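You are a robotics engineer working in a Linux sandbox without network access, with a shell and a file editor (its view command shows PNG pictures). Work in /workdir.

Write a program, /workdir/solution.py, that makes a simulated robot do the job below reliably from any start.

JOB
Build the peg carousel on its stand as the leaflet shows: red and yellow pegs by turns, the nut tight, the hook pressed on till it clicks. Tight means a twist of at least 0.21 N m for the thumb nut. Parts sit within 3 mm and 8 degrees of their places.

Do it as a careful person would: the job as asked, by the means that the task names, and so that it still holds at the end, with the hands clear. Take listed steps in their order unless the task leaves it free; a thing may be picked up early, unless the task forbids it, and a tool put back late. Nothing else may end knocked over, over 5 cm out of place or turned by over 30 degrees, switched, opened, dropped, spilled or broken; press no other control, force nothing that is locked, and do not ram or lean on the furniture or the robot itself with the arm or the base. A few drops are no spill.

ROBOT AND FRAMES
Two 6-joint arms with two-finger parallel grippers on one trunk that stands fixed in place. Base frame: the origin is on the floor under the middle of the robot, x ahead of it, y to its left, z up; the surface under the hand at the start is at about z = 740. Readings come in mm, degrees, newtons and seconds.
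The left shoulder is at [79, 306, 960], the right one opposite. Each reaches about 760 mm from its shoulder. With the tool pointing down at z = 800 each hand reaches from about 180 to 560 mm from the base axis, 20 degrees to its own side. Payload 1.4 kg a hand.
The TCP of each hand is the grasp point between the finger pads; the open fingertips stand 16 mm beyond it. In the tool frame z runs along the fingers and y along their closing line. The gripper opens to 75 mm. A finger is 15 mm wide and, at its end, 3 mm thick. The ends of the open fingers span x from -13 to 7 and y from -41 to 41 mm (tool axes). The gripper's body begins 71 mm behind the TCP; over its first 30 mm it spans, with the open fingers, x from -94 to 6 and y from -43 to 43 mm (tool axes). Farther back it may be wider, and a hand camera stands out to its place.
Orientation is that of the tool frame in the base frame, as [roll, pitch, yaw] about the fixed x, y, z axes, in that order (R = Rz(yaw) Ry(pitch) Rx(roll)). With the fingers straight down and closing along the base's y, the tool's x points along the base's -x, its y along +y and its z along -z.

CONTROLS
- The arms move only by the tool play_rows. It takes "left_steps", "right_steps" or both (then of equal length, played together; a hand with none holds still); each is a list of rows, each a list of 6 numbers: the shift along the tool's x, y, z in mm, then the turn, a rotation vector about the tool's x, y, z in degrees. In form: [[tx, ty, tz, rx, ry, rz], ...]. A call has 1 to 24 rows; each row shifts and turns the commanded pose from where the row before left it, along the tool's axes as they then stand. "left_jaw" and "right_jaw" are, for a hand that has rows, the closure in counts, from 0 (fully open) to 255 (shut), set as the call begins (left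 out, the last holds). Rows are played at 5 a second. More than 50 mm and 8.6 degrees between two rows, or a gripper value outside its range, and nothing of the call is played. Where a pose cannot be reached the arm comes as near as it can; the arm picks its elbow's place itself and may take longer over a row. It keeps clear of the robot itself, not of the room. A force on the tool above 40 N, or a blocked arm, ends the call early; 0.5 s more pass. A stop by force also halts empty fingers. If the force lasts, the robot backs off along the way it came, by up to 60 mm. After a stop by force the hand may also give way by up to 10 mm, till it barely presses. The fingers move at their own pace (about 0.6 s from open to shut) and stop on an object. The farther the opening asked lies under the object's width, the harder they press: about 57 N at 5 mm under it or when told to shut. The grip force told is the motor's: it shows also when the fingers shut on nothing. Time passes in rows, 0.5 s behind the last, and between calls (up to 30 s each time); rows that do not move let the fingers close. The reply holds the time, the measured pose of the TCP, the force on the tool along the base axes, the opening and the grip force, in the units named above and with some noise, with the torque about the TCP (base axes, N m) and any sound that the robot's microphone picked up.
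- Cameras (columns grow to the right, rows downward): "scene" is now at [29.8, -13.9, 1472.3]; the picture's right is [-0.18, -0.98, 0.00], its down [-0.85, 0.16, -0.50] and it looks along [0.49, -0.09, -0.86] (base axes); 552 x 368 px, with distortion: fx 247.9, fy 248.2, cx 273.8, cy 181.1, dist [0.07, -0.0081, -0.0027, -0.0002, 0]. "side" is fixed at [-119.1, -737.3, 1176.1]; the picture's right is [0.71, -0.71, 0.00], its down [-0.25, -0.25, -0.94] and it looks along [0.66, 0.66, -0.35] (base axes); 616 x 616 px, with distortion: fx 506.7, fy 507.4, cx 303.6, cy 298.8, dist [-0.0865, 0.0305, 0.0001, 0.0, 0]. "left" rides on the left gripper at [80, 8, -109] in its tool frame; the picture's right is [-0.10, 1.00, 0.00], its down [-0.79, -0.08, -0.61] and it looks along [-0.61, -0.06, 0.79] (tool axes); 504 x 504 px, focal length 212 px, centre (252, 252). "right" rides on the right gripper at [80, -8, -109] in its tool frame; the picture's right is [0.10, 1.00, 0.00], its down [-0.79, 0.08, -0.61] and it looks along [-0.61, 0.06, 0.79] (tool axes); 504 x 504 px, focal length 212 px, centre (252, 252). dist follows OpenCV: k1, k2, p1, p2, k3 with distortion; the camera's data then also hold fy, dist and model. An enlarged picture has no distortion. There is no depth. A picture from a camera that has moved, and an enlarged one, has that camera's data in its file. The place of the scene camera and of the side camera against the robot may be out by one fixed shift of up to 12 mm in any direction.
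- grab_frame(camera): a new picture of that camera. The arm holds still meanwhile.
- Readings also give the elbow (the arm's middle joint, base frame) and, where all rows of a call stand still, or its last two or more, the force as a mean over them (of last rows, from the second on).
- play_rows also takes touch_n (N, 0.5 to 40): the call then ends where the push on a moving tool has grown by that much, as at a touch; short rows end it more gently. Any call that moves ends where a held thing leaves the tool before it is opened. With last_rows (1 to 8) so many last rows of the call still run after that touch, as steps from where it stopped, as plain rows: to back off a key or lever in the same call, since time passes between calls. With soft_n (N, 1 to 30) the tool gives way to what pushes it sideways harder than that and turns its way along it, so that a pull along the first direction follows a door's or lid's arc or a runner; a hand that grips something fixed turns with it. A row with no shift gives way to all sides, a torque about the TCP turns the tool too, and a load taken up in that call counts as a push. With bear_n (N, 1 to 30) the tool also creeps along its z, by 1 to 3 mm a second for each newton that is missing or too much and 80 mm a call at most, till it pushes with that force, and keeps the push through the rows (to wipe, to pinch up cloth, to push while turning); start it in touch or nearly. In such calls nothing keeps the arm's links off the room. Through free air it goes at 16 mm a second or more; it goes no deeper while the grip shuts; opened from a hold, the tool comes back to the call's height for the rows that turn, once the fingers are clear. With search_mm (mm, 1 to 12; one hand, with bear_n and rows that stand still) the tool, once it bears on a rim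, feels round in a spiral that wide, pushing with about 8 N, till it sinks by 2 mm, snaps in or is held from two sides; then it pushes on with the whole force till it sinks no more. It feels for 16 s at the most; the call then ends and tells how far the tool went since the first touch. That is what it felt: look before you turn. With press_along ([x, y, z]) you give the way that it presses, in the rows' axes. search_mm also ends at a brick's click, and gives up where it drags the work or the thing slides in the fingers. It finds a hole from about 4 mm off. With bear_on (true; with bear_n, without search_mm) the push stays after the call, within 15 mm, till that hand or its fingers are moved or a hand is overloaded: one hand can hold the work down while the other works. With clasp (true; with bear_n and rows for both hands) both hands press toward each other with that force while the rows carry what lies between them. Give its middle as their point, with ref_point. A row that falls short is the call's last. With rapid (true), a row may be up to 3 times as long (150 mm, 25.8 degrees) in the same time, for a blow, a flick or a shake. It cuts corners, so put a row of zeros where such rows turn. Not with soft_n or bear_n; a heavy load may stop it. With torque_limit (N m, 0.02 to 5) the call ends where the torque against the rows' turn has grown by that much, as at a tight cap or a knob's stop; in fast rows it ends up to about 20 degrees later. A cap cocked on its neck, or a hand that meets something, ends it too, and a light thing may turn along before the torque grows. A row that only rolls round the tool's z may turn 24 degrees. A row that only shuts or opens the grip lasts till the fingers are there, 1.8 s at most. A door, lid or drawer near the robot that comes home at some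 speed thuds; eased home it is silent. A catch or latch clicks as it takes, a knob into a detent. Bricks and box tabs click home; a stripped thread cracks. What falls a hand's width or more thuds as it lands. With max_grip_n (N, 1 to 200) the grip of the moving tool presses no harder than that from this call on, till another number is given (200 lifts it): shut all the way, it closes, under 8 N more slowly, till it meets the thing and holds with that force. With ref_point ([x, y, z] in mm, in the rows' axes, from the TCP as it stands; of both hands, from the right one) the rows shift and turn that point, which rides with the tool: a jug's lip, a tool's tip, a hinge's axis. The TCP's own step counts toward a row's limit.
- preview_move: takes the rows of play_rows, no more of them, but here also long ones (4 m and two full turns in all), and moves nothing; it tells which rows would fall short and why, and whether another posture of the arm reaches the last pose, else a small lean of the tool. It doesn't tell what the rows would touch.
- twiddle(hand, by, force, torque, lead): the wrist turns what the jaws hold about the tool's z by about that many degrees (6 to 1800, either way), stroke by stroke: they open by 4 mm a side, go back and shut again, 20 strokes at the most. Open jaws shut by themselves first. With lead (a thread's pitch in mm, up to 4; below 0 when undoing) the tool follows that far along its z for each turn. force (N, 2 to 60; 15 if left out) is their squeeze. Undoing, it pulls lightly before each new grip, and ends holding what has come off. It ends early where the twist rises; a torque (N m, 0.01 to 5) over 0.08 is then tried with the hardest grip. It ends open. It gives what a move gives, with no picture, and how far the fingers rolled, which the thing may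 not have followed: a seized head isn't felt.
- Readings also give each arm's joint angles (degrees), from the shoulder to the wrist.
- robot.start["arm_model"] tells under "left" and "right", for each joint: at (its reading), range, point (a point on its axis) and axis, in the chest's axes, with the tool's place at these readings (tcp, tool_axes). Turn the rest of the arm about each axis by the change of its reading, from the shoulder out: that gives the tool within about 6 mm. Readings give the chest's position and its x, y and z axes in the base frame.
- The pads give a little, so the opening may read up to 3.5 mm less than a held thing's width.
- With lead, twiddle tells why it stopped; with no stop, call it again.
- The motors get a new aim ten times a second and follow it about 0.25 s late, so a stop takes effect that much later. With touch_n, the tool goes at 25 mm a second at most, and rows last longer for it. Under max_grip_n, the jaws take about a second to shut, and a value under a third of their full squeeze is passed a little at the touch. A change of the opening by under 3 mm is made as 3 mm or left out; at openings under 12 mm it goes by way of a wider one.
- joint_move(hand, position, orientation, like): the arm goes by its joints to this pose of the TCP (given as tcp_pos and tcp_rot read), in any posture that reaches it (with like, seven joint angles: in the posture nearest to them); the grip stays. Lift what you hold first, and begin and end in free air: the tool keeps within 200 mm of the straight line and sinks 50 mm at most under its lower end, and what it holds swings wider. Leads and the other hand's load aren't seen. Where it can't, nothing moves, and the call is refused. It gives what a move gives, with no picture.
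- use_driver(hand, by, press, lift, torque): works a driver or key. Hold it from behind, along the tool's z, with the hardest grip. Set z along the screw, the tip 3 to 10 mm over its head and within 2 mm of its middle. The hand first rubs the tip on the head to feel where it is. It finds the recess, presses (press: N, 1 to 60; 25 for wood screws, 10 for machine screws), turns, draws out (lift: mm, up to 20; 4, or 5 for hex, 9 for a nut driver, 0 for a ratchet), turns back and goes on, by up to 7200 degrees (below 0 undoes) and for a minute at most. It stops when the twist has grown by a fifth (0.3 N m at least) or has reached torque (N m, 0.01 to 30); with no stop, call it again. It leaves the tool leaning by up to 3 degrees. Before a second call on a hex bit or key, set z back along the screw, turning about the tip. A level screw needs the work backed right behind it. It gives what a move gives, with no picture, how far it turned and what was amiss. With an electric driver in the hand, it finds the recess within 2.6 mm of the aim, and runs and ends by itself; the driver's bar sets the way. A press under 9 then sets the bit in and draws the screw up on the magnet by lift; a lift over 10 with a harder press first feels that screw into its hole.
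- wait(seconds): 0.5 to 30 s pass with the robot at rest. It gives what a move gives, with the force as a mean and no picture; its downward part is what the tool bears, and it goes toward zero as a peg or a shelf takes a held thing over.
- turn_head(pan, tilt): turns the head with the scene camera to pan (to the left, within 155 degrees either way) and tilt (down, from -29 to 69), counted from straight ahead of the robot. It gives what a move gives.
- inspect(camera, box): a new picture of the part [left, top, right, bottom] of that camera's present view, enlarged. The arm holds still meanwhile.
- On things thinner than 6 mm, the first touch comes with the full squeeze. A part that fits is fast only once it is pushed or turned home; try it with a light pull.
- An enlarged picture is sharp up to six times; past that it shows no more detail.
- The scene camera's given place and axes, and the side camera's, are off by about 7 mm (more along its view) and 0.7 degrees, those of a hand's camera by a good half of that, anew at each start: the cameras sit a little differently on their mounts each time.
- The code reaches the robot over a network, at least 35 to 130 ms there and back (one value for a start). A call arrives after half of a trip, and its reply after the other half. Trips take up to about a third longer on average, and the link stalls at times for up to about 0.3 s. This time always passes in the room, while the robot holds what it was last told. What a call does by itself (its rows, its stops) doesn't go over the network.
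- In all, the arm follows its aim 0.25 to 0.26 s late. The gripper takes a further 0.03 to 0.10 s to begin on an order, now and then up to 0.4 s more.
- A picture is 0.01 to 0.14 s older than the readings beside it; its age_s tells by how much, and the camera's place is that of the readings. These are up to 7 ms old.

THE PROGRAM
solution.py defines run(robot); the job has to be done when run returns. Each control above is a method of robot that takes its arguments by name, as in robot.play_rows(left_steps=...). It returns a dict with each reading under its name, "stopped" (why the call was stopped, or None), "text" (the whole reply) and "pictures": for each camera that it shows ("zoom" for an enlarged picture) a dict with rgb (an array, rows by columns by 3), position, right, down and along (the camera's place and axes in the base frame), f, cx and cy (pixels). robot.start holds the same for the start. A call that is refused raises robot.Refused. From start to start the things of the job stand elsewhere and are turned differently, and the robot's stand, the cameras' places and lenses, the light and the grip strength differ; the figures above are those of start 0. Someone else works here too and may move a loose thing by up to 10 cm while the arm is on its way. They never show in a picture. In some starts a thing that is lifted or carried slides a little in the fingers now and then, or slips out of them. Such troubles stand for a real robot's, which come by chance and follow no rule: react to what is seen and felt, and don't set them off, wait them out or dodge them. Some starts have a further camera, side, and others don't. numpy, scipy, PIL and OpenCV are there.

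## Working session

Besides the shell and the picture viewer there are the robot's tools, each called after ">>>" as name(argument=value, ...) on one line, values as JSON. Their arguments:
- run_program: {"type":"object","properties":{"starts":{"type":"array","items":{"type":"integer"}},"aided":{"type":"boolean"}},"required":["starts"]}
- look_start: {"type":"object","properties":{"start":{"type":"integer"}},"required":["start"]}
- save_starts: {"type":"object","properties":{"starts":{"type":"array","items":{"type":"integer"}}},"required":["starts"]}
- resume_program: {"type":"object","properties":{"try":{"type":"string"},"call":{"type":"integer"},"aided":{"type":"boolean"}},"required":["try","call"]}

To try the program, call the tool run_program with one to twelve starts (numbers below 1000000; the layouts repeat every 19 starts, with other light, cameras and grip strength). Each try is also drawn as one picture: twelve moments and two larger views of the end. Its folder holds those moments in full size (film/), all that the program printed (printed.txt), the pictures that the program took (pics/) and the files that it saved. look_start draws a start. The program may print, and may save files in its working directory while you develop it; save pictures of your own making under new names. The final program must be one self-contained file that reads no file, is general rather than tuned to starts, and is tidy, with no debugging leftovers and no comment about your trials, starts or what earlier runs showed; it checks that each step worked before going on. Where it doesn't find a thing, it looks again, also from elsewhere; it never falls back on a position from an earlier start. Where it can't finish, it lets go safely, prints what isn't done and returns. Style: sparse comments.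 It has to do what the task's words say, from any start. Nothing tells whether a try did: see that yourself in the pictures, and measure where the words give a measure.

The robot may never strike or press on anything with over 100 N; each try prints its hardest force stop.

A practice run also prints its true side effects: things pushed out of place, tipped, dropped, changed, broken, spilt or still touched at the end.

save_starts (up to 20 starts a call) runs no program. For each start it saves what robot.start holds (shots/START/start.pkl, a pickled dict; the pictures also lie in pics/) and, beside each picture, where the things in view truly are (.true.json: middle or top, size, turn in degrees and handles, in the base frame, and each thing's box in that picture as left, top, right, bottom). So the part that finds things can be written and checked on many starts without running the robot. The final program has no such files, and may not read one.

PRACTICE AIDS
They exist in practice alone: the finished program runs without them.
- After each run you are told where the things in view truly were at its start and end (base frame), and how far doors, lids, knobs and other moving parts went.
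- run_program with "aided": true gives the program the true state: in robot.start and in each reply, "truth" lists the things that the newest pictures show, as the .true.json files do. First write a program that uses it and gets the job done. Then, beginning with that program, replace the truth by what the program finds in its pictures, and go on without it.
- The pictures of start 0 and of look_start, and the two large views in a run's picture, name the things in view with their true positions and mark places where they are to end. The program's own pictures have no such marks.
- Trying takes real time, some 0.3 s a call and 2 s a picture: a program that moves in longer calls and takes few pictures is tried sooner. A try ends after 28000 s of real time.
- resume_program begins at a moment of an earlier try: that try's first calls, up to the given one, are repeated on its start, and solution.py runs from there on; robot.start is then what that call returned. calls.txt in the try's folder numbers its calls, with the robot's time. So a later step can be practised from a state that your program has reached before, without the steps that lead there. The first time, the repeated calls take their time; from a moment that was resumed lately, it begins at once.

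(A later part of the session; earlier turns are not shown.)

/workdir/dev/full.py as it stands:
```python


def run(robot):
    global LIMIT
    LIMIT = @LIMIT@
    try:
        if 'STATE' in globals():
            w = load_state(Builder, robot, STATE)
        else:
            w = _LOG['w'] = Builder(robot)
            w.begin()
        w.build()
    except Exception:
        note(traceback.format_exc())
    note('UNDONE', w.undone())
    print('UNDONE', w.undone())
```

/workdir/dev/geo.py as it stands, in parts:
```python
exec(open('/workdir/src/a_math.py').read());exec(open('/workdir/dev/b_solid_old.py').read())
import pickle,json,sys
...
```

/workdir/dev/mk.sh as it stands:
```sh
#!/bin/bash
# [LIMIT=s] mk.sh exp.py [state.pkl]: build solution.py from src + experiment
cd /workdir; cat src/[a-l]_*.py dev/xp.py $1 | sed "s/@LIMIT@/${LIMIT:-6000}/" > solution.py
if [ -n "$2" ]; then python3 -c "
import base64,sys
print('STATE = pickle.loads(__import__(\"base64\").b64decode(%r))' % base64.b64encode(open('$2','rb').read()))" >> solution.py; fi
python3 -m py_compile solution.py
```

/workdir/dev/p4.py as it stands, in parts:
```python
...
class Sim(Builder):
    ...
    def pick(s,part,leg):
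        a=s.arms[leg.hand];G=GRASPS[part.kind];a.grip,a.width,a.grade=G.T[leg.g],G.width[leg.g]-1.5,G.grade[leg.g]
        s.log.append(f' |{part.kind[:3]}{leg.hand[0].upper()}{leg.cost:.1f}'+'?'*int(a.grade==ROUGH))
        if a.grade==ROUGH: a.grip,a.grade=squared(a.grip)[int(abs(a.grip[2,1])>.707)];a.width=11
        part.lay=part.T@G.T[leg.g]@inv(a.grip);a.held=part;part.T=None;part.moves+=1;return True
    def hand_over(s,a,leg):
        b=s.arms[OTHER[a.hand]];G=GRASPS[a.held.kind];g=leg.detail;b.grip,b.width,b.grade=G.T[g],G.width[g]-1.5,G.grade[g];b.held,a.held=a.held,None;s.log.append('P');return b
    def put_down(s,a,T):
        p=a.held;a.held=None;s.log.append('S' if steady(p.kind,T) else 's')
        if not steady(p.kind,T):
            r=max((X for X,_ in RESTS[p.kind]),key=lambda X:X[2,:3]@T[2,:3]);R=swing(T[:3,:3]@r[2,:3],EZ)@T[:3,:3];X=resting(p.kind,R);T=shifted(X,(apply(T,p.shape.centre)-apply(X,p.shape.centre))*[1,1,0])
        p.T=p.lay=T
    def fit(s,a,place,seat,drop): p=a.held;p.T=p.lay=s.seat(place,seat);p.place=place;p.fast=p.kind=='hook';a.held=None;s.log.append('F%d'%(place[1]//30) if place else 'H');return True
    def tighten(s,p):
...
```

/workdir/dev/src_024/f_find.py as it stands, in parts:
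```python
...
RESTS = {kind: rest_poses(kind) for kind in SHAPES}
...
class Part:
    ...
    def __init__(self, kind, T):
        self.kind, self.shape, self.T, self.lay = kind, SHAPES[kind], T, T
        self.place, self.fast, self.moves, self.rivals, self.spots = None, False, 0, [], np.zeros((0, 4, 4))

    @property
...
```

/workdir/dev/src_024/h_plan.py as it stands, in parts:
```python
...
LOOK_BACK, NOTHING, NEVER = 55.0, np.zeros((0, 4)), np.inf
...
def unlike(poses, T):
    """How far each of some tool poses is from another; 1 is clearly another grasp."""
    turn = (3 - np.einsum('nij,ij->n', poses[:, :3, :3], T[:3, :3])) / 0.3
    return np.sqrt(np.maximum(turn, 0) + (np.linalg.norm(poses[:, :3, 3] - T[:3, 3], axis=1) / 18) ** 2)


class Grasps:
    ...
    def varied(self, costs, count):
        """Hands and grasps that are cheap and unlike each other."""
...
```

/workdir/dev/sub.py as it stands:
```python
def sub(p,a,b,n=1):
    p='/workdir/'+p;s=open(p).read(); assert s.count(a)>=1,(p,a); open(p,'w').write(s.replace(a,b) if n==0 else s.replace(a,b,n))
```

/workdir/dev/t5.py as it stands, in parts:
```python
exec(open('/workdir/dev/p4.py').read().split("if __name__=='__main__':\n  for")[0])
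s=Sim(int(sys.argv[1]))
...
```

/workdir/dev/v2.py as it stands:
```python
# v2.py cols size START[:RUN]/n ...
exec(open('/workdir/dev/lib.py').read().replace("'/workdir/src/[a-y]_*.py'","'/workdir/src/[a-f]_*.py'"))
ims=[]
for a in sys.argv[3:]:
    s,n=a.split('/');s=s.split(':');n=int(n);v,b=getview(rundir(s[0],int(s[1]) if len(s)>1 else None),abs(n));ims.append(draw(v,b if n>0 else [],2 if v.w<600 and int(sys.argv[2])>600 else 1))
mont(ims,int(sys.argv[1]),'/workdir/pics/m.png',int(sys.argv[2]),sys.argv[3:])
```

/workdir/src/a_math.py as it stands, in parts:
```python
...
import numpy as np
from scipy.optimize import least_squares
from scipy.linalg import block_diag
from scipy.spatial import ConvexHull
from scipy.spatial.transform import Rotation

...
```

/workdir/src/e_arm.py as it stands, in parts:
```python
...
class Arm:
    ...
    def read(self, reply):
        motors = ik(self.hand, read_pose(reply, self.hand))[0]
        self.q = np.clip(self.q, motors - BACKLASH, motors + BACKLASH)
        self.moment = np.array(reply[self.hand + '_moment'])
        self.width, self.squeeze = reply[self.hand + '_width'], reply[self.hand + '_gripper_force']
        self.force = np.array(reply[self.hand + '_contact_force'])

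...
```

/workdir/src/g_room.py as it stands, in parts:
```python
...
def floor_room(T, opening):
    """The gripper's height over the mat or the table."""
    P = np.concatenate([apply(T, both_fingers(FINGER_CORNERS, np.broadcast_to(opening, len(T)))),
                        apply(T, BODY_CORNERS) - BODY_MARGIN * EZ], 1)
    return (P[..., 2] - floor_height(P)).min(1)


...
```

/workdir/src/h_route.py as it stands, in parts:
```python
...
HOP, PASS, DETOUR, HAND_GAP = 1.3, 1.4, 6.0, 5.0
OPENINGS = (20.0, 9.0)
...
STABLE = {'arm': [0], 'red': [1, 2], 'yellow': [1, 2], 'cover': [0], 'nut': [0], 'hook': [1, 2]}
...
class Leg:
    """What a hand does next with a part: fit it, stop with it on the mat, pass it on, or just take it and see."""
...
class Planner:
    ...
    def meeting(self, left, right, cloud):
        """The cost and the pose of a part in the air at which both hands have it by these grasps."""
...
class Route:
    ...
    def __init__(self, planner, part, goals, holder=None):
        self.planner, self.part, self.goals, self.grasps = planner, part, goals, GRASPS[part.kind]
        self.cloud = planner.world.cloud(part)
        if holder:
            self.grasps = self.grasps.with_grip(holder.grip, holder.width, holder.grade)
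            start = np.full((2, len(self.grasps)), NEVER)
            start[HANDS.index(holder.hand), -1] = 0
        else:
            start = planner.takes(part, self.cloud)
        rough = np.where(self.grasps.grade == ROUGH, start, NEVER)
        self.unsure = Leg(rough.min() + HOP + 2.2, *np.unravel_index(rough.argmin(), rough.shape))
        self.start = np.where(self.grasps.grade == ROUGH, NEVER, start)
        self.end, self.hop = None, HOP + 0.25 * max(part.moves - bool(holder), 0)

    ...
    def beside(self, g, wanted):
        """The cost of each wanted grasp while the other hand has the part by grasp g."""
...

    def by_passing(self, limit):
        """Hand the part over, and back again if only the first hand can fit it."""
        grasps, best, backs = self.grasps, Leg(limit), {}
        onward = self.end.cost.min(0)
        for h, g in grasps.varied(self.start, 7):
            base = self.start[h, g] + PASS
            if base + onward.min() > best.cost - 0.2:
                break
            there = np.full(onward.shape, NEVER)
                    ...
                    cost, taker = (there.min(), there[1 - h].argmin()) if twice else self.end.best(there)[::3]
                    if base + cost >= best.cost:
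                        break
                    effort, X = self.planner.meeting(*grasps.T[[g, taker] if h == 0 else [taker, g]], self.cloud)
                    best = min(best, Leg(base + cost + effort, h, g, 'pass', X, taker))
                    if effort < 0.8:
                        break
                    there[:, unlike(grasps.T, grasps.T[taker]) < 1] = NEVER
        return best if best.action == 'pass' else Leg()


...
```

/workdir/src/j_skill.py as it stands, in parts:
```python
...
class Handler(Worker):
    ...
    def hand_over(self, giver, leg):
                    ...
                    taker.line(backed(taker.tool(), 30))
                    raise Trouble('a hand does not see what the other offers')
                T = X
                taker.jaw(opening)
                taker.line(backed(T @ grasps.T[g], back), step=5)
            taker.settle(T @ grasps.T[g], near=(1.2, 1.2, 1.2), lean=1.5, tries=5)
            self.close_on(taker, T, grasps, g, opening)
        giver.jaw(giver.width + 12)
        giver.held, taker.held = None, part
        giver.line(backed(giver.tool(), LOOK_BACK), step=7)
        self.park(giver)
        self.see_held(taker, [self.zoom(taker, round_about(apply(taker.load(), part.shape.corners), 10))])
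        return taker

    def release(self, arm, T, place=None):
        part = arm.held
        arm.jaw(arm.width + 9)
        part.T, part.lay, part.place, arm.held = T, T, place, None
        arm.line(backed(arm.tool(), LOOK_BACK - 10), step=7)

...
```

```bash
cd /workdir && cat > /tmp/ed.py <<'E'
exec(open('/workdir/dev/sub.py').read())
s=open('/workdir/src/h_route.py').read()
a=s.index("    def by_passing(self, limit):");b=s.index("        return best if best.action == 'pass' else Leg()")
s=s[:a]+'''    def handed_back(self, h):
        """For each grasp of the other hand, the cost of passing the part to hand h and fitting it."""
        if h not in self.backs:
            grasps, mine = self.grasps, np.arange(2)[:, None] == h
            ends = grasps.varied(np.where(mine, self.end.cost.min(0) + grasps.cost, NEVER), 4)
            self.backs[h] = PASS + np.min([self.beside(g, True) + self.end.best(
                np.where(mine & (unlike(grasps.T, grasps.T[g]) < 0.5), grasps.cost, NEVER))[0] for _, g in ends], 0)
        return self.backs[h]

    def laid_down(self):
        """For each grasp, about the cost of laying the part down, taking it anew and fitting it."""
        grasps, flat = self.grasps, False
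        for n in STABLE[self.part.kind]:
            T = RESTS[self.part.kind][n][0] @ grasps.T
            flat |= (T[:, 2, 2] < -0.8) & (floor_room(T, grasps.width + OPENINGS[1]) > 1)
        return np.where(flat, self.end.best(np.where(flat, grasps.cost, NEVER))[0] + self.hop + 1.5 + DETOUR * self.part.passed, NEVER)

    def by_passing(self, limit):
        """Hand the part over. The other hand then fits it, lays it down or hands it back."""
        grasps, best = self.grasps, Leg(limit)
        onward, laid = self.end.cost.min(0), self.laid_down()
        for h, g in grasps.varied(self.start, 7):
            base, there = self.start[h, g] + PASS, np.full(onward.shape, NEVER)
            for then, least_cost in (('fit', onward[1 - h].min()), ('lay', laid.min()), ('pass', PASS + onward[h].min())):
                if base + least_cost > best.cost - 0.4:
                    continue
                rest = np.where(np.isfinite(onward[1 - h]), 0, NEVER) if then == 'fit' else laid if then == 'lay' else self.handed_back(h)
                there[1 - h] = self.beside(g, np.isfinite(rest)) + rest
                for _ in range(4):
                    cost, taker = self.end.best(there)[::3] if then == 'fit' else (there.min(), there[1 - h].argmin())
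                    if base + cost >= best.cost:
                        break
                    effort, X = self.planner.meeting(*grasps.T[[g, taker] if h == 0 else [taker, g]], self.cloud)
                    best = min(best, Leg(base + cost + effort, h, g, 'pass', X, taker))
                    if effort < 0.8:
                        break
                    there[:, unlike(grasps.T, grasps.T[taker]) < 1] = NEVER
'''+s[b:]
open('/workdir/src/h_route.py','w').write(s)
sub('src/h_route.py','''self.end, self.hop = None, HOP''','''self.end, self.backs, self.hop = None, {}, HOP''')
sub('src/f_find.py','''        self.place, self.fast, self.moves, self.rivals, self.spots = None, False, 0, [], np.zeros((0, 4, 4))
''','''        self.place, self.fast, self.moves, self.passed = None, False, 0, False
        self.rivals, self.spots = [], np.zeros((0, 4, 4))
''')
sub('src/j_skill.py','''        giver.held, taker.held = None, part
''','''        giver.held, taker.held, part.passed = None, part, True
''')
sub('src/j_skill.py','''part.T, part.lay, part.place, arm.held = T, T, place, None''','''part.T, part.lay, part.place, part.passed, arm.held = T, T, place, False, None''')
sub('src/a_math.py','''from scipy.optimize import least_squares
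from scipy.linalg import block_diag
''','''from scipy.linalg import block_diag
from scipy.optimize import least_squares
''')
sub('dev/p4.py','''s.log.append('P');''','''s.log.append('P');b.held.passed=True;''')
sub('dev/p4.py','''part.T=None;part.moves+=1''','''part.T=None;part.passed=False;part.moves+=1''')
sub('dev/p4.py','''p=a.held;a.held=None;s.log''','''p=a.held;a.held=None;p.passed=False;s.log''')
sub('dev/p4.py','''p.place=place;''','''p.place=place;p.passed=False;''')
E
python /tmp/ed.py; export OMP_NUM_THREADS=1; (python dev/p4.py 14 0 1 18 9 > /tmp/p4a.txt 2>&1 &) ; python dev/p4.py 13 16 8 15 > /tmp/p4b.txt 2>&1; sleep 45;  cat /tmp/p4a.txt /tmp/p4b.txt | grep -v ^load | cut -c1-420
```

```text
14 68s  |armL3.3S |armR1.4F1 |armL4.0S |armR2.2F11 |armL2.3F3 |armL3.0S |armR0.9F9 |armL5.0?S |armR0.3F7 |armL6.4?PF5 |covR1.5F0 |redR3.8H |hooR7.5S |nutR3.2F0 |hooR2.2F0 |yelR3.2PF3 |yelR0.8F7 |redR1.4F5 |redR1.5F9 |yelR6.0PPF11 |redR7.3PPPF1
0 73s  |yelR2.8H |redR3.3H |nutR4.4S |armL3.5S |armR1.2F1 |armL3.5S |armR1.4F11 |armL3.4S |armR0.9F9 |armL3.4F3 |armL2.5S |armR0.3F7 |armL3.1S |armR0.5F5 |covR1.8F0 |nutR2.2F0 |hooR1.5F0 |yelR0.5F7 |redR0.7F5 |yelR2.0F3 |yelR2.7F11 |redR1.4F9 |redR6.5PPPF1
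1 69s  |armL2.8S |armR0.9F11 |armL2.6S |armR1.0F1 |armL2.5S |armR0.4F9 |armL1.3F3 |armL3.0PF7 |armL4.8?S |armR0.4F5 |covR1.0F0 |nutR2.0F0 |hooR2.9PF0 |yelR0.3F7 |redR0.6F5 |redR0.6F9 |yelR1.5F3 |yelR2.8F11 |redR6.0PS |redL5.5PPF1
18 53s  |armL3.0S |armR1.1F1 |armL1.9F11 |armR1.5F9 |armR2.6S |armL0.6F3 |armL4.3PF7 |armL7.4?PPF5 |covR0.6F0 |nutR2.3F0 |hooR0.9F0 |redR0.6F9 |yelR0.5F7 |yelR2.3F3 |redR1.2F5 |yelR5.3H |yelR1.9F11 |redR6.8PPPF1
13 49s  |nutR5.9S |armL1.4F1 |armL1.0F11 |armL1.4F3 |armL1.9F9 |armL3.7S |armL0.4F5 |armL5.0?S |armL0.4F7 |covR0.9F0 |nutL1.7F0 |hooR4.0PF0 |yelR0.5F7 |yelL0.8F3 |redR1.5F9 |redR2.3F5 |yelR5.7PPF11 |redR6.5PPPF1
16 58s  |armL1.9F11 |armL3.5S |armR1.9F1 |armL2.2F3 |armL3.2S |armR0.9F9 |armL3.5S |armR0.4F7 |armL4.9?S |armL0.3F5 |covR1.0F0 |nutR4.1S |nutR3.0F0 |hooR4.3PF0 |yelR0.6F7 |redR0.8F5 |redR0.8F9 |yelR4.8S |yelL1.5F3 |yelR6.5PPF11 |redR5.7H |redL2.4F1
8 86s  |armL3.0S |armR1.0F11 |armR0.9F1 |armL2.5S |armR0.4F9 |armL3.3S |armR0.9F3 |armL4.9?S |armR0.2F7 |armL5.2?S |armR0.4F5 |covR1.1F0 |nutR2.0F0 |hooR2.1F0 |redR0.6F5 |yelR0.7F7 |redR0.8F9 |yelR1.8F3 |redR6.3PS |redR3.6S |redL1.6F1 |yelR6.1H |yelR1.9F11
15 70s  |armL2.6S |armL0.8F1 |armL2.7S |armL0.8F11 |armL0.4F3 |armL1.5F9 |armL1.0F7 |DRAGarm |armL6.1?PPF5 |DRAGcover |covR1.6F0 |nutR6.1S |nutL1.7F0 |hooL5.9S |hooL1.2F0 |yelR1.1F7 |yelL0.7F3 |redR1.0F9 |redL0.8F5 |redL2.1F1 |yelR5.4PPF11
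```

```bash
cd /workdir && export OMP_NUM_THREADS=1; sed -n '/ watch /,+9p' runs/025_start1/out.txt | cut -c1-260 | head -12; python dev/v2.py 3 500 1:25/6 1:25/7 1:25/8;  LIMIT=5400 dev/mk.sh dev/full.py
```

```text
87 171s watch left 2.3 1.7 [ 0.58 -0.69 -0.43] 280.0 [ 0.69  0.46 -0.56] 
87 171s travel left 32 -63.1 [-12.  42.  88.  13.  51. -44.] 
90 179s look left sup 0.87 0.87 n 586 tries 0 doubt 5 [-0.05  0.66 -0.34  0.09  0.02 -0.35]  [v010]
92 179s anchor 0.85 [ 0.08  0.07  0.    0.   -0.01 -0.28] ('0.80 1.0', array([-0.1 ,  0.1 ,  0.13])) ('0.91 1.0', array([0.17, 0.16, 0.03])) 
92 179s held arm ['0.52'] [-0.47  0.13  0.74  0.16 -1.78  0.03] 0.51 1.0 0.54 0.7  [v011] [v012]
104 198s !! play_rows stopped in row 3 (right hand): it sank and bears again, or is held from two sides; the commanded pose is now the measured one [] 
104 198s search (2.5, 0) [ 1.35 -0.37 12.24 -0.1   0.2  -0.06] [23.06  9.27 -1.09  3.13 -7.06 -0.01] [-4.1 -2.9  4.1] 8.1 s stopped in row 3 (right hand): it sank and bears again, or is held from two sides; the commanded pose is now the measured one ["right jo
104 198s relax right 
105 198s relaxed [22.28  9.18 -0.25  3.14 -6.91  0.01] [-2.7 -1.3  2.9] 
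107 198s anchor 0.81 [ 0.4   0.31 -0.    0.   -0.01  0.09] ('0.81 1.0', array([0.02, 0.05, 0.16])) ('0.81 1.0', array([ 0.2 ,  0.14, -0.26])) 
```

```bash
cd /workdir && export OMP_NUM_THREADS=1; python dev/v2.py 3 500 1:25/10 1:25/11 1:25/12
```

```text
(no output)
```

View /workdir/pics/m.png

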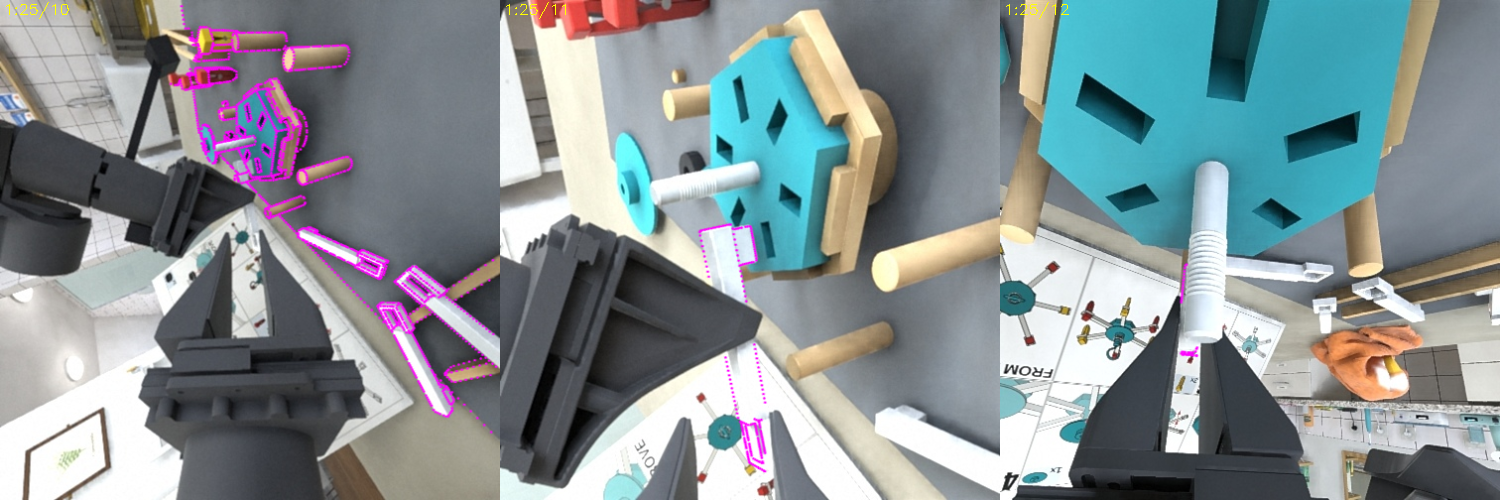

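>>> run_program(starts=[0,1,2,3,4,5,6,7,9,11,15,17], aided=true)

```text
start 0: the program ran to its end; ended at 1931 s after 1288 calls; force stops 0; side effects: none; picture: runs/026_start0/film.png
truly, at the start (base frame, mm): carousel arm middle [470.0, 165.0, 755.0], turned 10.0 degrees; carousel arm middle [483.0, 28.0, 755.0], turned -145.0 degrees; carousel arm middle [469.0, 256.0, 755.0], turned -5.0 degrees; carousel arm middle [563.0, 166.0, 763.0], turned -90.0 degrees; carousel arm middle [645.0, 45.0, 755.0], turned 10.0 degrees; carousel arm middle [703.0, 194.0, 759.0], turned 171.0 degrees; hub cover middle [656.0, -406.0, 757.0], turned 117.0 degrees; red hanging peg middle [484.0, -290.0, 786.0], turned 47.0 degrees; red hanging peg middle [505.0, -370.0, 787.0], turned -90.0 degrees; red hanging peg middle [538.0, -471.0, 781.0], turned 113.0 degrees; yellow hanging peg middle [435.0, -320.0, 787.0], turned -90.0 degrees; yellow hanging peg middle [415.0, -414.0, 786.0], turned -43.0 degrees; yellow hanging peg middle [433.0, -481.0, 781.0], turned -95.0 degrees; thumb nut middle [618.0, -190.0, 754.0], turned 139.0 degrees; swivel hook middle [580.0, -300.0, 789.0], turned -90.0 degrees; carousel hub middle [560.0, -100.0, 828.0], turned -90.0 degrees
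truly, at the end (base frame, mm): carousel arm middle [561.0, -180.0, 811.0], turned -89.0 degrees; carousel arm middle [629.0, -62.0, 811.0], turned 31.0 degrees; carousel arm middle [628.0, -141.0, 811.0], turned -31.0 degrees; carousel arm middle [561.0, -23.0, 811.0], turned 91.0 degrees; carousel arm middle [493.0, -62.0, 811.0], turned 151.0 degrees; carousel arm middle [493.0, -141.0, 811.0], turned -149.0 degrees; hub cover middle [561.0, -101.0, 830.0], turned 116.0 degrees; red hanging peg middle [505.0, -310.0, 787.0], turned 90.0 degrees; red hanging peg middle [505.0, -370.0, 787.0], turned -90.0 degrees; red hanging peg middle [539.0, -472.0, 781.0], turned 113.0 degrees; yellow hanging peg middle [435.0, -320.0, 787.0], turned -90.0 degrees; yellow hanging peg middle [435.0, -400.0, 787.0], turned -90.0 degrees; yellow hanging peg middle [434.0, -482.0, 781.0], turned -95.0 degrees; thumb nut middle [561.0, -101.0, 849.0], turned 64.0 degrees; swivel hook middle [581.0, -301.0, 789.0], turned -90.0 degrees; carousel hub middle [561.0, -101.0, 828.0], turned -91.0 degrees
UNDONE ['3 x red not in place', '3 x yellow not in place', '1 x hook not in place', 'nut not fast']

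start 1: the program ran to its end; ended at 1705 s after 1105 calls; force stops 0; side effects: none; picture: runs/026_start1/film.png
truly, at the start (base frame, mm): carousel arm middle [375.0, 166.0, 763.0], turned -90.0 degrees; carousel arm middle [507.0, 264.0, 755.0], turned 80.0 degrees; carousel arm middle [428.0, 28.0, 755.0], turned 158.0 degrees; carousel arm middle [604.0, 33.0, 755.0], turned 108.0 degrees; carousel arm middle [559.0, 166.0, 763.0], turned -90.0 degrees; carousel arm middle [633.0, 169.0, 762.0], turned -120.0 degrees; hub cover middle [653.0, -416.0, 757.0], turned 12.0 degrees; red hanging peg middle [480.0, -263.0, 781.0], turned -1.0 degrees; red hanging peg middle [505.0, -351.0, 781.0], turned 27.0 degrees; red hanging peg middle [514.0, -432.0, 781.0], turned -89.0 degrees; yellow hanging peg middle [439.0, -238.0, 781.0], turned 43.0 degrees; yellow hanging peg middle [360.0, -375.0, 781.0], turned -81.0 degrees; yellow hanging peg middle [358.0, -413.0, 781.0], turned -159.0 degrees; thumb nut middle [588.0, -279.0, 754.0], turned -133.0 degrees; swivel hook middle [569.0, -199.0, 756.0], turned -168.0 degrees; carousel hub middle [510.0, -100.0, 828.0], turned -90.0 degrees
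truly, at the end (base frame, mm): carousel arm middle [577.0, -141.0, 811.0], turned -31.0 degrees; carousel arm middle [442.0, -139.0, 811.0], turned -150.0 degrees; carousel arm middle [578.0, -61.0, 811.0], turned 30.0 degrees; carousel arm middle [510.0, -21.0, 811.0], turned 91.0 degrees; carousel arm middle [509.0, -179.0, 811.0], turned -90.0 degrees; carousel arm middle [442.0, -61.0, 811.0], turned 151.0 degrees; hub cover middle [510.0, -101.0, 830.0], turned 9.0 degrees; red hanging peg middle [617.0, -39.0, 800.0], turned 30.0 degrees; red hanging peg middle [509.0, -223.0, 800.0], turned 90.0 degrees; red hanging peg middle [403.0, -39.0, 800.0], turned -29.0 degrees; yellow hanging peg middle [402.0, -161.0, 800.0], turned 29.0 degrees; yellow hanging peg middle [509.0, 23.0, 800.0], turned -89.0 degrees; yellow hanging peg middle [615.0, -164.0, 800.0], turned 148.0 degrees; thumb nut middle [510.0, -100.0, 843.0], turned -116.0 degrees; swivel hook middle [510.0, -100.0, 891.0], turned 130.0 degrees
UNDONE []

start 2: the program ran to its end; ended at 1634 s after 1063 calls; force stops 0; side effects: none; picture: runs/026_start2/film.png
truly, at the start (base frame, mm): carousel arm middle [461.0, 113.0, 755.0], turned -87.0 degrees; carousel arm middle [463.0, 330.0, 758.0], turned 87.0 degrees; carousel arm middle [538.0, 262.0, 763.0], turned -79.0 degrees; carousel arm middle [660.0, 295.0, 763.0], turned 142.0 degrees; carousel arm middle [564.0, 146.0, 755.0], turned 162.0 degrees; carousel arm middle [652.0, 150.0, 755.0], turned -92.0 degrees; hub cover middle [623.0, -317.0, 757.0], turned 103.0 degrees; red hanging peg middle [478.0, -190.0, 781.0], turned -134.0 degrees; red hanging peg middle [505.0, -270.0, 787.0], turned -90.0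 degrees; red hanging peg middle [532.0, -389.0, 781.0], turned -82.0 degrees; yellow hanging peg middle [408.0, -196.0, 781.0], turned 49.0 degrees; yellow hanging peg middle [462.0, -277.0, 781.0], turned -4.0 degrees; yellow hanging peg middle [413.0, -359.0, 781.0], turned -4.0 degrees; thumb nut middle [625.0, -170.0, 754.0], turned -170.0 degrees; swivel hook middle [557.0, -222.0, 757.0], turned -175.0 degrees; carousel hub middle [560.0, 0.0, 828.0], turned -90.0 degrees
truly, at the end (base frame, mm): carousel arm middle [630.0, 36.0, 811.0], turned 27.0 degrees; carousel arm middle [626.0, -42.0, 811.0], turned -32.0 degrees; carousel arm middle [557.0, -78.0, 811.0], turned -92.0 degrees; carousel arm middle [492.0, 40.0, 811.0], turned 150.0 degrees; carousel arm middle [562.0, 79.0, 811.0], turned 89.0 degrees; carousel arm middle [491.0, -39.0, 811.0], turned -150.0 degrees; hub cover middle [560.0, 0.0, 830.0], turned 100.0 degrees; red hanging peg middle [454.0, 63.0, 800.0], turned -30.0 degrees; red hanging peg middle [669.0, 57.0, 800.0], turned -153.0 degrees; red hanging peg middle [555.0, -124.0, 800.0], turned -92.0 degrees; yellow hanging peg middle [562.0, 124.0, 800.0], turned 88.0 degrees; yellow hanging peg middle [453.0, -62.0, 800.0], turned 30.0 degrees; yellow hanging peg middle [665.0, -65.0, 800.0], turned -31.0 degrees; thumb nut middle [560.0, 0.0, 843.0], turned -149.0 degrees; swivel hook middle [560.0, 0.0, 891.0], turned 148.0 degrees
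UNDONE []

start 3: the program ran to its end; ended at 1708 s after 1123 calls; force stops 0; side effects: none; picture: runs/026_start3/film.png
truly, at the start (base frame, mm): carousel arm middle [376.0, 141.0, 755.0], turned -179.0 degrees; carousel arm middle [539.0, 372.0, 755.0], turned 1.0 degrees; carousel arm middle [467.0, 266.0, 763.0], turned -90.0 degrees; carousel arm middle [674.0, 322.0, 750.0], turned 112.0 degrees; carousel arm middle [381.0, 278.0, 763.0], turned 151.0 degrees; carousel arm middle [597.0, 145.0, 755.0], turned -137.0 degrees; hub cover middle [648.0, -304.0, 757.0], turned -160.0 degrees; red hanging peg middle [436.0, -168.0, 781.0], turned -150.0 degrees; red hanging peg middle [499.0, -279.0, 781.0], turned 83.0 degrees; red hanging peg middle [502.0, -360.0, 781.0], turned 97.0 degrees; yellow hanging peg middle [368.0, -191.0, 787.0], turned 101.0 degrees; yellow hanging peg middle [385.0, -270.0, 787.0], turned -90.0 degrees; yellow hanging peg middle [387.0, -367.0, 781.0], turned 171.0 degrees; thumb nut middle [552.0, -213.0, 754.0], turned 174.0 degrees; swivel hook middle [519.0, -135.0, 756.0], turned -33.0 degrees
truly, at the end (base frame, mm): carousel arm middle [579.0, 39.0, 811.0], turned 30.0 degrees; carousel arm middle [510.0, -79.0, 811.0], turned -90.0 degrees; carousel arm middle [577.0, -41.0, 811.0], turned -32.0 degrees; carousel arm middle [442.0, -39.0, 811.0], turned -150.0 degrees; carousel arm middle [510.0, 78.0, 811.0], turned 91.0 degrees; carousel arm middle [442.0, 39.0, 811.0], turned 150.0 degrees; hub cover middle [510.0, -1.0, 830.0], turned -66.0 degrees; red hanging peg middle [511.0, -124.0, 800.0], turned 90.0 degrees; red hanging peg middle [403.0, 60.0, 800.0], turned 150.0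 degrees; red hanging peg middle [502.0, -360.0, 781.0], turned 97.0 degrees; yellow hanging peg middle [386.0, -210.0, 787.0], turned 90.0 degrees; yellow hanging peg middle [385.0, -270.0, 787.0], turned -90.0 degrees; yellow hanging peg middle [403.0, -63.0, 800.0], turned -149.0 degrees; thumb nut middle [510.0, 0.0, 843.0], turned -129.0 degrees; swivel hook middle [510.0, 0.0, 891.0], turned 150.0 degrees; grey work board middle [490.0, 0.0, 775.0], turned -90.0 degrees
UNDONE ['1 x red not in place', '2 x yellow not in place']

start 4: the program ran to its end; ended at 1769 s after 1239 calls; force stops 0; side effects: none; picture: runs/026_start4/film.png
truly, at the start (base frame, mm): carousel arm middle [388.0, 225.0, 755.0], turned -98.0 degrees; carousel arm middle [642.0, 404.0, 752.0], turned -3.0 degrees; carousel arm middle [436.0, 184.0, 755.0], turned 91.0 degrees; carousel arm middle [605.0, 161.0, 755.0], turned 63.0 degrees; carousel arm middle [504.0, 364.0, 762.0], turned -57.0 degrees; carousel arm middle [386.0, 408.0, 755.0], turned 178.0 degrees; hub cover middle [565.0, -266.0, 757.0], turned 50.0 degrees; red hanging peg middle [494.0, -148.0, 781.0], turned -29.0 degrees; red hanging peg middle [455.0, -220.0, 787.0], turned -90.0 degrees; red hanging peg middle [455.0, -270.0, 787.0], turned -90.0 degrees; yellow hanging peg middle [400.0, -184.0, 786.0], turned 90.0 degrees; yellow hanging peg middle [385.0, -220.0, 787.0], turned -90.0 degrees; yellow hanging peg middle [370.0, -333.0, 781.0], turned -99.0 degrees; thumb nut middle [569.0, -40.0, 754.0], turned 88.0 degrees; swivel hook middle [530.0, -94.0, 756.0], turned -66.0 degrees; carousel hub middle [510.0, 50.0, 828.0], turned -90.0 degrees
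truly, at the end (base frame, mm): carousel arm middle [578.0, 10.0, 811.0], turned -30.0 degrees; carousel arm middle [441.0, 12.0, 811.0], turned -150.0 degrees; carousel arm middle [579.0, 88.0, 811.0], turned 30.0 degrees; carousel arm middle [443.0, 91.0, 811.0], turned 149.0 degrees; carousel arm middle [508.0, -28.0, 811.0], turned -91.0 degrees; carousel arm middle [511.0, 129.0, 811.0], turned 90.0 degrees; hub cover middle [510.0, 50.0, 830.0], turned 15.0 degrees; red hanging peg middle [494.0, -148.0, 781.0], turned -29.0 degrees; red hanging peg middle [455.0, -220.0, 787.0], turned -90.0 degrees; red hanging peg middle [455.0, -270.0, 787.0], turned -90.0 degrees; yellow hanging peg middle [385.0, -161.0, 787.0], turned 90.0 degrees; yellow hanging peg middle [385.0, -220.0, 787.0], turned -90.0 degrees; yellow hanging peg middle [370.0, -333.0, 781.0], turned -99.0 degrees; thumb nut middle [510.0, 50.0, 843.0], turned -24.0 degrees; swivel hook middle [510.0, 50.0, 891.0], turned 128.0 degrees; carousel hub middle [510.0, 50.0, 828.0], turned -92.0 degrees
UNDONE ['3 x red not in place', '3 x yellow not in place']

start 5: the program ran to its end; ended at 1399 s after 866 calls; force stops 0; side effects: none; picture: runs/026_start5/film.png
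truly, at the start (base frame, mm): carousel arm middle [325.0, 466.0, 763.0], turned -90.0 degrees; carousel arm middle [371.0, 466.0, 763.0], turned -90.0 degrees; carousel arm middle [512.0, 512.0, 762.0], turned -87.0 degrees; carousel arm middle [525.0, 357.0, 755.0], turned 1.0 degrees; carousel arm middle [356.0, 358.0, 755.0], turned 23.0 degrees; carousel arm middle [609.0, 548.0, 750.0], turned -100.0 degrees; hub cover middle [621.0, -96.0, 755.0], turned 118.0 degrees; red hanging peg middle [397.0, 50.0, 781.0], turned -35.0 degrees; red hanging peg middle [444.0, -56.0, 781.0], turned -56.0 degrees; red hanging peg middle [379.0, -138.0, 781.0], turned 116.0 degrees; yellow hanging peg middle [356.0, 54.0, 781.0], turned 149.0 degrees; yellow hanging peg middle [280.0, -63.0, 781.0], turned 1.0 degrees; yellow hanging peg middle [288.0, -134.0, 781.0], turned 13.0 degrees; thumb nut middle [513.0, 28.0, 754.0], turned 73.0 degrees; swivel hook middle [499.0, 76.0, 756.0], turned -20.0 degrees; carousel hub middle [460.0, 200.0, 828.0], turned -90.0 degrees
truly, at the end (base frame, mm): carousel arm middle [461.0, 278.0, 811.0], turned 89.0 degrees; carousel arm middle [528.0, 239.0, 811.0], turned 30.0 degrees; carousel arm middle [393.0, 240.0, 811.0], turned 150.0 degrees; carousel arm middle [460.0, 121.0, 811.0], turned -90.0 degrees; carousel arm middle [528.0, 160.0, 811.0], turned -30.0 degrees; carousel arm middle [392.0, 161.0, 811.0], turned -150.0 degrees; hub cover middle [460.0, 200.0, 830.0], turned 124.0 degrees; red hanging peg middle [354.0, 263.0, 800.0], turned -30.0 degrees; red hanging peg middle [460.0, 76.0, 800.0], turned -90.0 degrees; red hanging peg middle [567.0, 262.0, 800.0], turned 30.0 degrees; yellow hanging peg middle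 [462.0, 323.0, 800.0], turned 89.0 degrees; yellow hanging peg middle [566.0, 138.0, 800.0], turned -30.0 degrees; yellow hanging peg middle [353.0, 139.0, 800.0], turned 31.0 degrees; thumb nut middle [460.0, 200.0, 843.0], turned 112.0 degrees; swivel hook middle [460.0, 200.0, 891.0], turned 47.0 degrees
UNDONE []

start 6: the program ran to its end; ended at 528 s after 292 calls; force stops 0; side effects: pc arm2 is still touched; picture: runs/026_start6/film.png
truly, at the start (base frame, mm): carousel arm middle [510.0, 420.0, 755.0], turned -171.0 degrees; carousel arm middle [504.0, 193.0, 755.0], turned -176.0 degrees; carousel arm middle [614.0, 175.0, 755.0], turned -87.0 degrees; carousel arm middle [413.0, 298.0, 763.0], turned 81.0 degrees; carousel arm middle [559.0, 316.0, 763.0], turned -90.0 degrees; carousel arm middle [671.0, 397.0, 753.0], turned 61.0 degrees; hub cover middle [616.0, -182.0, 757.0], turned 176.0 degrees; red hanging peg middle [475.0, -56.0, 781.0], turned -139.0 degrees; red hanging peg middle [455.0, -220.0, 787.0], turned -90.0 degrees; red hanging peg middle [455.0, -270.0, 787.0], turned -90.0 degrees; yellow hanging peg middle [410.0, -87.0, 781.0], turned -50.0 degrees; yellow hanging peg middle [385.0, -220.0, 787.0], turned -90.0 degrees; yellow hanging peg middle [385.0, -270.0, 787.0], turned -90.0 degrees; thumb nut middle [593.0, -78.0, 754.0], turned -113.0 degrees; swivel hook middle [518.0, -175.0, 756.0], turned 34.0 degrees
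truly, at the end (base frame, mm): carousel arm middle [511.0, 128.0, 811.0], turned 90.0 degrees; carousel arm middle [578.0, 89.0, 811.0], turned 30.0 degrees; carousel arm middle [439.0, 11.0, 829.0], turned -150.0 degrees; carousel arm middle [579.0, 12.0, 811.0], turned -29.0 degrees; carousel arm middle [510.0, -29.0, 811.0], turned -90.0 degrees; carousel arm middle [674.0, 396.0, 753.0], turned 63.0 degrees; hub cover middle [616.0, -182.0, 757.0], turned 175.0 degrees; red hanging peg middle [475.0, -56.0, 781.0], turned -139.0 degrees; red hanging peg middle [455.0, -220.0, 787.0], turned -90.0 degrees; red hanging peg middle [455.0, -270.0, 787.0], turned -90.0 degrees; yellow hanging peg middle [410.0, -87.0, 781.0], turned -51.0 degrees; yellow hanging peg middle [385.0, -220.0, 787.0], turned -90.0 degrees; yellow hanging peg middle [385.0, -270.0, 787.0], turned -90.0 degrees; thumb nut middle [593.0, -78.0, 754.0], turned -113.0 degrees; swivel hook middle [518.0, -175.0, 757.0], turned 34.0 degrees; carousel hub middle [510.0, 50.0, 828.0], turned -90.0 degrees
UNDONE ['2 x arm not in place', '3 x red not in place', '3 x yellow not in place', '1 x cover not in place', '1 x nut not in place', '1 x hook not in place']

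start 7: the program ran to its end; ended at 1459 s after 892 calls; force stops 0; side effects: none; picture: runs/026_start7/film.png
truly, at the start (base frame, mm): carousel arm middle [375.0, 316.0, 763.0], turned -90.0 degrees; carousel arm middle [421.0, 316.0, 763.0], turned -90.0 degrees; carousel arm middle [649.0, 410.0, 752.0], turned -1.0 degrees; carousel arm middle [578.0, 183.0, 755.0], turned 79.0 degrees; carousel arm middle [530.0, 332.0, 760.0], turned -3.0 degrees; carousel arm middle [412.0, 160.0, 755.0], turned 166.0 degrees; hub cover middle [638.0, -228.0, 757.0], turned 93.0 degrees; red hanging peg middle [513.0, -78.0, 781.0], turned -9.0 degrees; red hanging peg middle [527.0, -246.0, 781.0], turned 131.0 degrees; red hanging peg middle [455.0, -270.0, 787.0], turned -90.0 degrees; yellow hanging peg middle [415.0, -128.0, 781.0], turned -179.0 degrees; yellow hanging peg middle [385.0, -220.0, 787.0], turned -90.0 degrees; yellow hanging peg middle [385.0, -270.0, 787.0], turned -90.0 degrees; thumb nut middle [600.0, -150.0, 754.0], turned -90.0 degrees; swivel hook middle [584.0, -91.0, 756.0], turned 31.0 degrees; carousel hub middle [510.0, 50.0, 828.0], turned -90.0 degrees
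truly, at the end (base frame, mm): carousel arm middle [579.0, 13.0, 811.0], turned -29.0 degrees; carousel arm middle [510.0, 130.0, 811.0], turned 90.0 degrees; carousel arm middle [510.0, -27.0, 811.0], turned -90.0 degrees; carousel arm middle [442.0, 91.0, 811.0], turned 150.0 degrees; carousel arm middle [457.0, -5.0, 794.0], turned -155.0 degrees; carousel arm middle [578.0, 91.0, 811.0], turned 30.0 degrees; hub cover middle [638.0, -227.0, 757.0], turned 93.0 degrees; red hanging peg middle [456.0, -174.0, 787.0], turned -89.0 degrees; red hanging peg middle [527.0, -245.0, 781.0], turned 131.0 degrees; red hanging peg middle [455.0, -269.0, 787.0], turned -90.0 degrees; yellow hanging peg middle [415.0, -127.0, 781.0], turned -179.0 degrees; yellow hanging peg middle [385.0, -219.0, 787.0], turned -90.0 degrees; yellow hanging peg middle [385.0, -269.0, 787.0], turned -90.0 degrees; thumb nut middle [600.0, -149.0, 754.0], turned -90.0 degrees; swivel hook middle [584.0, -90.0, 757.0], turned 31.0 degrees; carousel hub middle [510.0, 51.0, 828.0], turned -90.0 degrees
UNDONE ['1 x arm not in place', '3 x red not in place', '3 x yellow not in place', '1 x cover not in place', '1 x nut not in place', '1 x hook not in place']

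start 9: the program ran to its end; ended at 1127 s after 718 calls; force stops 0; side effects: none; picture: runs/026_start9/film.png
truly, at the start (base frame, mm): carousel arm middle [425.0, 266.0, 763.0], turned -90.0 degrees; carousel arm middle [489.0, 262.0, 763.0], turned 101.0 degrees; carousel arm middle [671.0, 133.0, 755.0], turned 86.0 degrees; carousel arm middle [577.0, 374.0, 755.0], turned 60.0 degrees; carousel arm middle [709.0, 291.0, 752.0], turned -27.0 degrees; carousel arm middle [526.0, 130.0, 755.0], turned 173.0 degrees; hub cover middle [678.0, -295.0, 757.0], turned 2.0 degrees; red hanging peg middle [485.0, -189.0, 787.0], turned 125.0 degrees; red hanging peg middle [548.0, -282.0, 781.0], turned -167.0 degrees; red hanging peg middle [545.0, -344.0, 781.0], turned 131.0 degrees; yellow hanging peg middle [466.0, -238.0, 781.0], turned -157.0 degrees; yellow hanging peg middle [378.0, -286.0, 781.0], turned -176.0 degrees; yellow hanging peg middle [405.0, -372.0, 781.0], turned -142.0 degrees; thumb nut middle [650.0, -200.0, 754.0], turned -90.0 degrees; swivel hook middle [570.0, -117.0, 756.0], turned -54.0 degrees
truly, at the end (base frame, mm): carousel arm middle [628.0, -39.0, 811.0], turned -30.0 degrees; carousel arm middle [628.0, 40.0, 811.0], turned 31.0 degrees; carousel arm middle [736.0, 128.0, 749.0], turned 81.0 degrees; carousel arm middle [493.0, -40.0, 811.0], turned -150.0 degrees; carousel arm middle [560.0, -79.0, 811.0], turned -90.0 degrees; carousel arm middle [561.0, 78.0, 811.0], turned 89.0 degrees; hub cover middle [678.0, -295.0, 757.0], turned 2.0 degrees; red hanging peg middle [436.0, -211.0, 787.0], turned 90.0 degrees; red hanging peg middle [548.0, -282.0, 781.0], turned -167.0 degrees;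 red hanging peg middle [545.0, -344.0, 781.0], turned 131.0 degrees; yellow hanging peg middle [466.0, -238.0, 781.0], turned -157.0 degrees; yellow hanging peg middle [378.0, -286.0, 781.0], turned -176.0 degrees; yellow hanging peg middle [405.0, -372.0, 781.0], turned -142.0 degrees; thumb nut middle [650.0, -200.0, 754.0], turned -90.0 degrees; swivel hook middle [433.0, -126.0, 757.0], turned -73.0 degrees
UNDONE ['1 x arm not in place', '3 x red not in place', '3 x yellow not in place', '1 x cover not in place', '1 x nut not in place', '1 x hook not in place']

start 11: the program ran to its end; ended at 1404 s after 1051 calls; force stops 0; side effects: none; picture: runs/026_start11/film.png
truly, at the start (base frame, mm): carousel arm middle [464.0, 186.0, 755.0], turned -161.0 degrees; carousel arm middle [421.0, 316.0, 763.0], turned -90.0 degrees; carousel arm middle [467.0, 316.0, 763.0], turned -90.0 degrees; carousel arm middle [513.0, 316.0, 763.0], turned -90.0 degrees; carousel arm middle [612.0, 165.0, 755.0], turned -10.0 degrees; carousel arm middle [641.0, 322.0, 750.0], turned -179.0 degrees; hub cover middle [640.0, -265.0, 757.0], turned 86.0 degrees; red hanging peg middle [511.0, -80.0, 781.0], turned -161.0 degrees; red hanging peg middle [492.0, -233.0, 781.0], turned -106.0 degrees; red hanging peg middle [455.0, -270.0, 787.0], turned -90.0 degrees; yellow hanging peg middle [370.0, -73.0, 781.0], turned -156.0 degrees; yellow hanging peg middle [383.0, -224.0, 757.0], turned -98.0 degrees; yellow hanging peg middle [385.0, -270.0, 787.0], turned -90.0 degrees; thumb nut middle [612.0, -94.0, 754.0], turned -139.0 degrees; swivel hook middle [560.0, -173.0, 756.0], turned 75.0 degrees
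truly, at the end (base frame, mm): carousel arm middle [578.0, 89.0, 811.0], turned 30.0 degrees; carousel arm middle [578.0, 11.0, 811.0], turned -29.0 degrees; carousel arm middle [510.0, -29.0, 811.0], turned -90.0 degrees; carousel arm middle [510.0, 128.0, 811.0], turned 90.0 degrees; carousel arm middle [442.0, 10.0, 811.0], turned -150.0 degrees; carousel arm middle [442.0, 89.0, 811.0], turned 149.0 degrees; hub cover middle [510.0, 50.0, 830.0], turned 105.0 degrees; red hanging peg middle [386.0, -159.0, 787.0], turned -90.0 degrees; red hanging peg middle [492.0, -233.0, 781.0], turned -106.0 degrees; red hanging peg middle [455.0, -270.0, 787.0], turned -90.0 degrees; yellow hanging peg middle [370.0, -73.0, 781.0], turned -156.0 degrees; yellow hanging peg middle [383.0, -224.0, 757.0], turned -6.0 degrees; yellow hanging peg middle [385.0, -270.0, 787.0], turned -90.0 degrees; thumb nut middle [510.0, 50.0, 852.0], turned -118.0 degrees; swivel hook middle [560.0, -173.0, 757.0], turned 75.0 degrees; carousel hub middle [510.0, 50.0, 828.0], turned -90.0 degrees
UNDONE ['3 x red not in place', '3 x yellow not in place', '1 x hook not in place', 'nut not fast']

start 15: the program ran to its end; ended at 1811 s after 1079 calls; force stops 0; side effects: none; picture: runs/026_start15/film.png
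truly, at the start (base frame, mm): carousel arm middle [374.0, 311.0, 755.0], turned -178.0 degrees; carousel arm middle [378.0, 415.0, 763.0], turned -90.0 degrees; carousel arm middle [467.0, 416.0, 763.0], turned -90.0 degrees; carousel arm middle [519.0, 304.0, 755.0], turned 152.0 degrees; carousel arm middle [546.0, 448.0, 763.0], turned -80.0 degrees; carousel arm middle [632.0, 450.0, 758.0], turned 132.0 degrees; hub cover middle [743.0, -130.0, 748.0], turned 72.0 degrees; red hanging peg middle [466.0, -16.0, 781.0], turned 10.0 degrees; red hanging peg middle [506.0, -147.0, 781.0], turned 54.0 degrees; red hanging peg middle [455.0, -170.0, 787.0], turned -90.0 degrees; yellow hanging peg middle [365.0, -26.0, 781.0], turned -56.0 degrees; yellow hanging peg middle [336.0, -100.0, 781.0], turned -15.0 degrees; yellow hanging peg middle [421.0, -208.0, 781.0], turned -89.0 degrees; thumb nut middle [586.0, -68.0, 754.0], turned -124.0 degrees; swivel hook middle [560.0, 52.0, 756.0], turned 97.0 degrees
truly, at the end (base frame, mm): carousel arm middle [578.0, 189.0, 811.0], turned 31.0 degrees; carousel arm middle [577.0, 109.0, 811.0], turned -31.0 degrees; carousel arm middle [509.0, 71.0, 811.0], turned -90.0 degrees; carousel arm middle [511.0, 228.0, 811.0], turned 90.0 degrees; carousel arm middle [443.0, 191.0, 811.0], turned 149.0 degrees; carousel arm middle [441.0, 111.0, 811.0], turned -150.0 degrees; hub cover middle [511.0, 149.0, 830.0], turned 84.0 degrees; red hanging peg middle [404.0, 214.0, 800.0], turned 149.0 degrees; red hanging peg middle [508.0, 25.0, 800.0], turned 89.0 degrees; red hanging peg middle [617.0, 212.0, 800.0], turned -150.0 degrees; yellow hanging peg middle [616.0, 86.0, 800.0], turned 150.0 degrees; yellow hanging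 peg middle [402.0, 90.0, 800.0], turned 29.0 degrees; yellow hanging peg middle [512.0, 274.0, 800.0], turned -91.0 degrees; thumb nut middle [510.0, 150.0, 843.0], turned 25.0 degrees; swivel hook middle [510.0, 150.0, 891.0], turned -132.0 degrees
UNDONE []

start 17: the program ran to its end; ended at 1321 s after 758 calls; force stops 0; side effects: pc hook is still touched; picture: runs/026_start17/film.png
truly, at the start (base frame, mm): carousel arm middle [275.0, 516.0, 763.0], turned -90.0 degrees; carousel arm middle [366.0, 388.0, 755.0], turned 32.0 degrees; carousel arm middle [367.0, 516.0, 763.0], turned -90.0 degrees; carousel arm middle [524.0, 518.0, 754.0], turned -17.0 degrees; carousel arm middle [447.0, 622.0, 755.0], turned 11.0 degrees; carousel arm middle [483.0, 413.0, 755.0], turned 106.0 degrees; hub cover middle [673.0, 0.0, 748.0], turned 19.0 degrees; red hanging peg middle [331.0, 26.0, 757.0], turned -173.0 degrees; red hanging peg middle [410.0, -49.0, 781.0], turned -59.0 degrees; red hanging peg middle [355.0, -70.0, 787.0], turned -90.0 degrees; yellow hanging peg middle [260.0, 69.0, 781.0], turned 176.0 degrees; yellow hanging peg middle [242.0, -23.0, 781.0], turned -163.0 degrees; yellow hanging peg middle [266.0, -106.0, 786.0], turned -48.0 degrees; thumb nut middle [494.0, 108.0, 754.0], turned -59.0 degrees; swivel hook middle [428.0, 145.0, 756.0], turned 112.0 degrees; carousel hub middle [410.0, 250.0, 828.0], turned -90.0 degrees
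truly, at the end (base frame, mm): carousel arm middle [412.0, 328.0, 811.0], turned 89.0 degrees; carousel arm middle [477.0, 209.0, 811.0], turned -31.0 degrees; carousel arm middle [479.0, 288.0, 811.0], turned 29.0 degrees; carousel arm middle [341.0, 213.0, 811.0], turned -152.0 degrees; carousel arm middle [343.0, 291.0, 811.0], turned 149.0 degrees; carousel arm middle [408.0, 171.0, 811.0], turned -91.0 degrees; hub cover middle [410.0, 250.0, 830.0], turned 10.0 degrees; red hanging peg middle [331.0, 26.0, 757.0], turned 1.0 degrees; red hanging peg middle [410.0, -49.0, 781.0], turned -59.0 degrees; red hanging peg middle [355.0, -70.0, 787.0], turned -90.0 degrees; yellow hanging peg middle [260.0, 69.0, 781.0], turned 176.0 degrees; yellow hanging peg middle [242.0, -23.0, 781.0], turned -163.0 degrees; yellow hanging peg middle [463.0, -80.0, 757.0], turned 17.0 degrees; thumb nut middle [410.0, 250.0, 843.0], turned 19.0 degrees; swivel hook middle [448.0, 143.0, 786.0], turned 111.0 degrees; carousel hub middle [410.0, 250.0, 828.0], turned -92.0 degrees
UNDONE ['3 x red not in place', '3 x yellow not in place', '1 x hook not in place']
```

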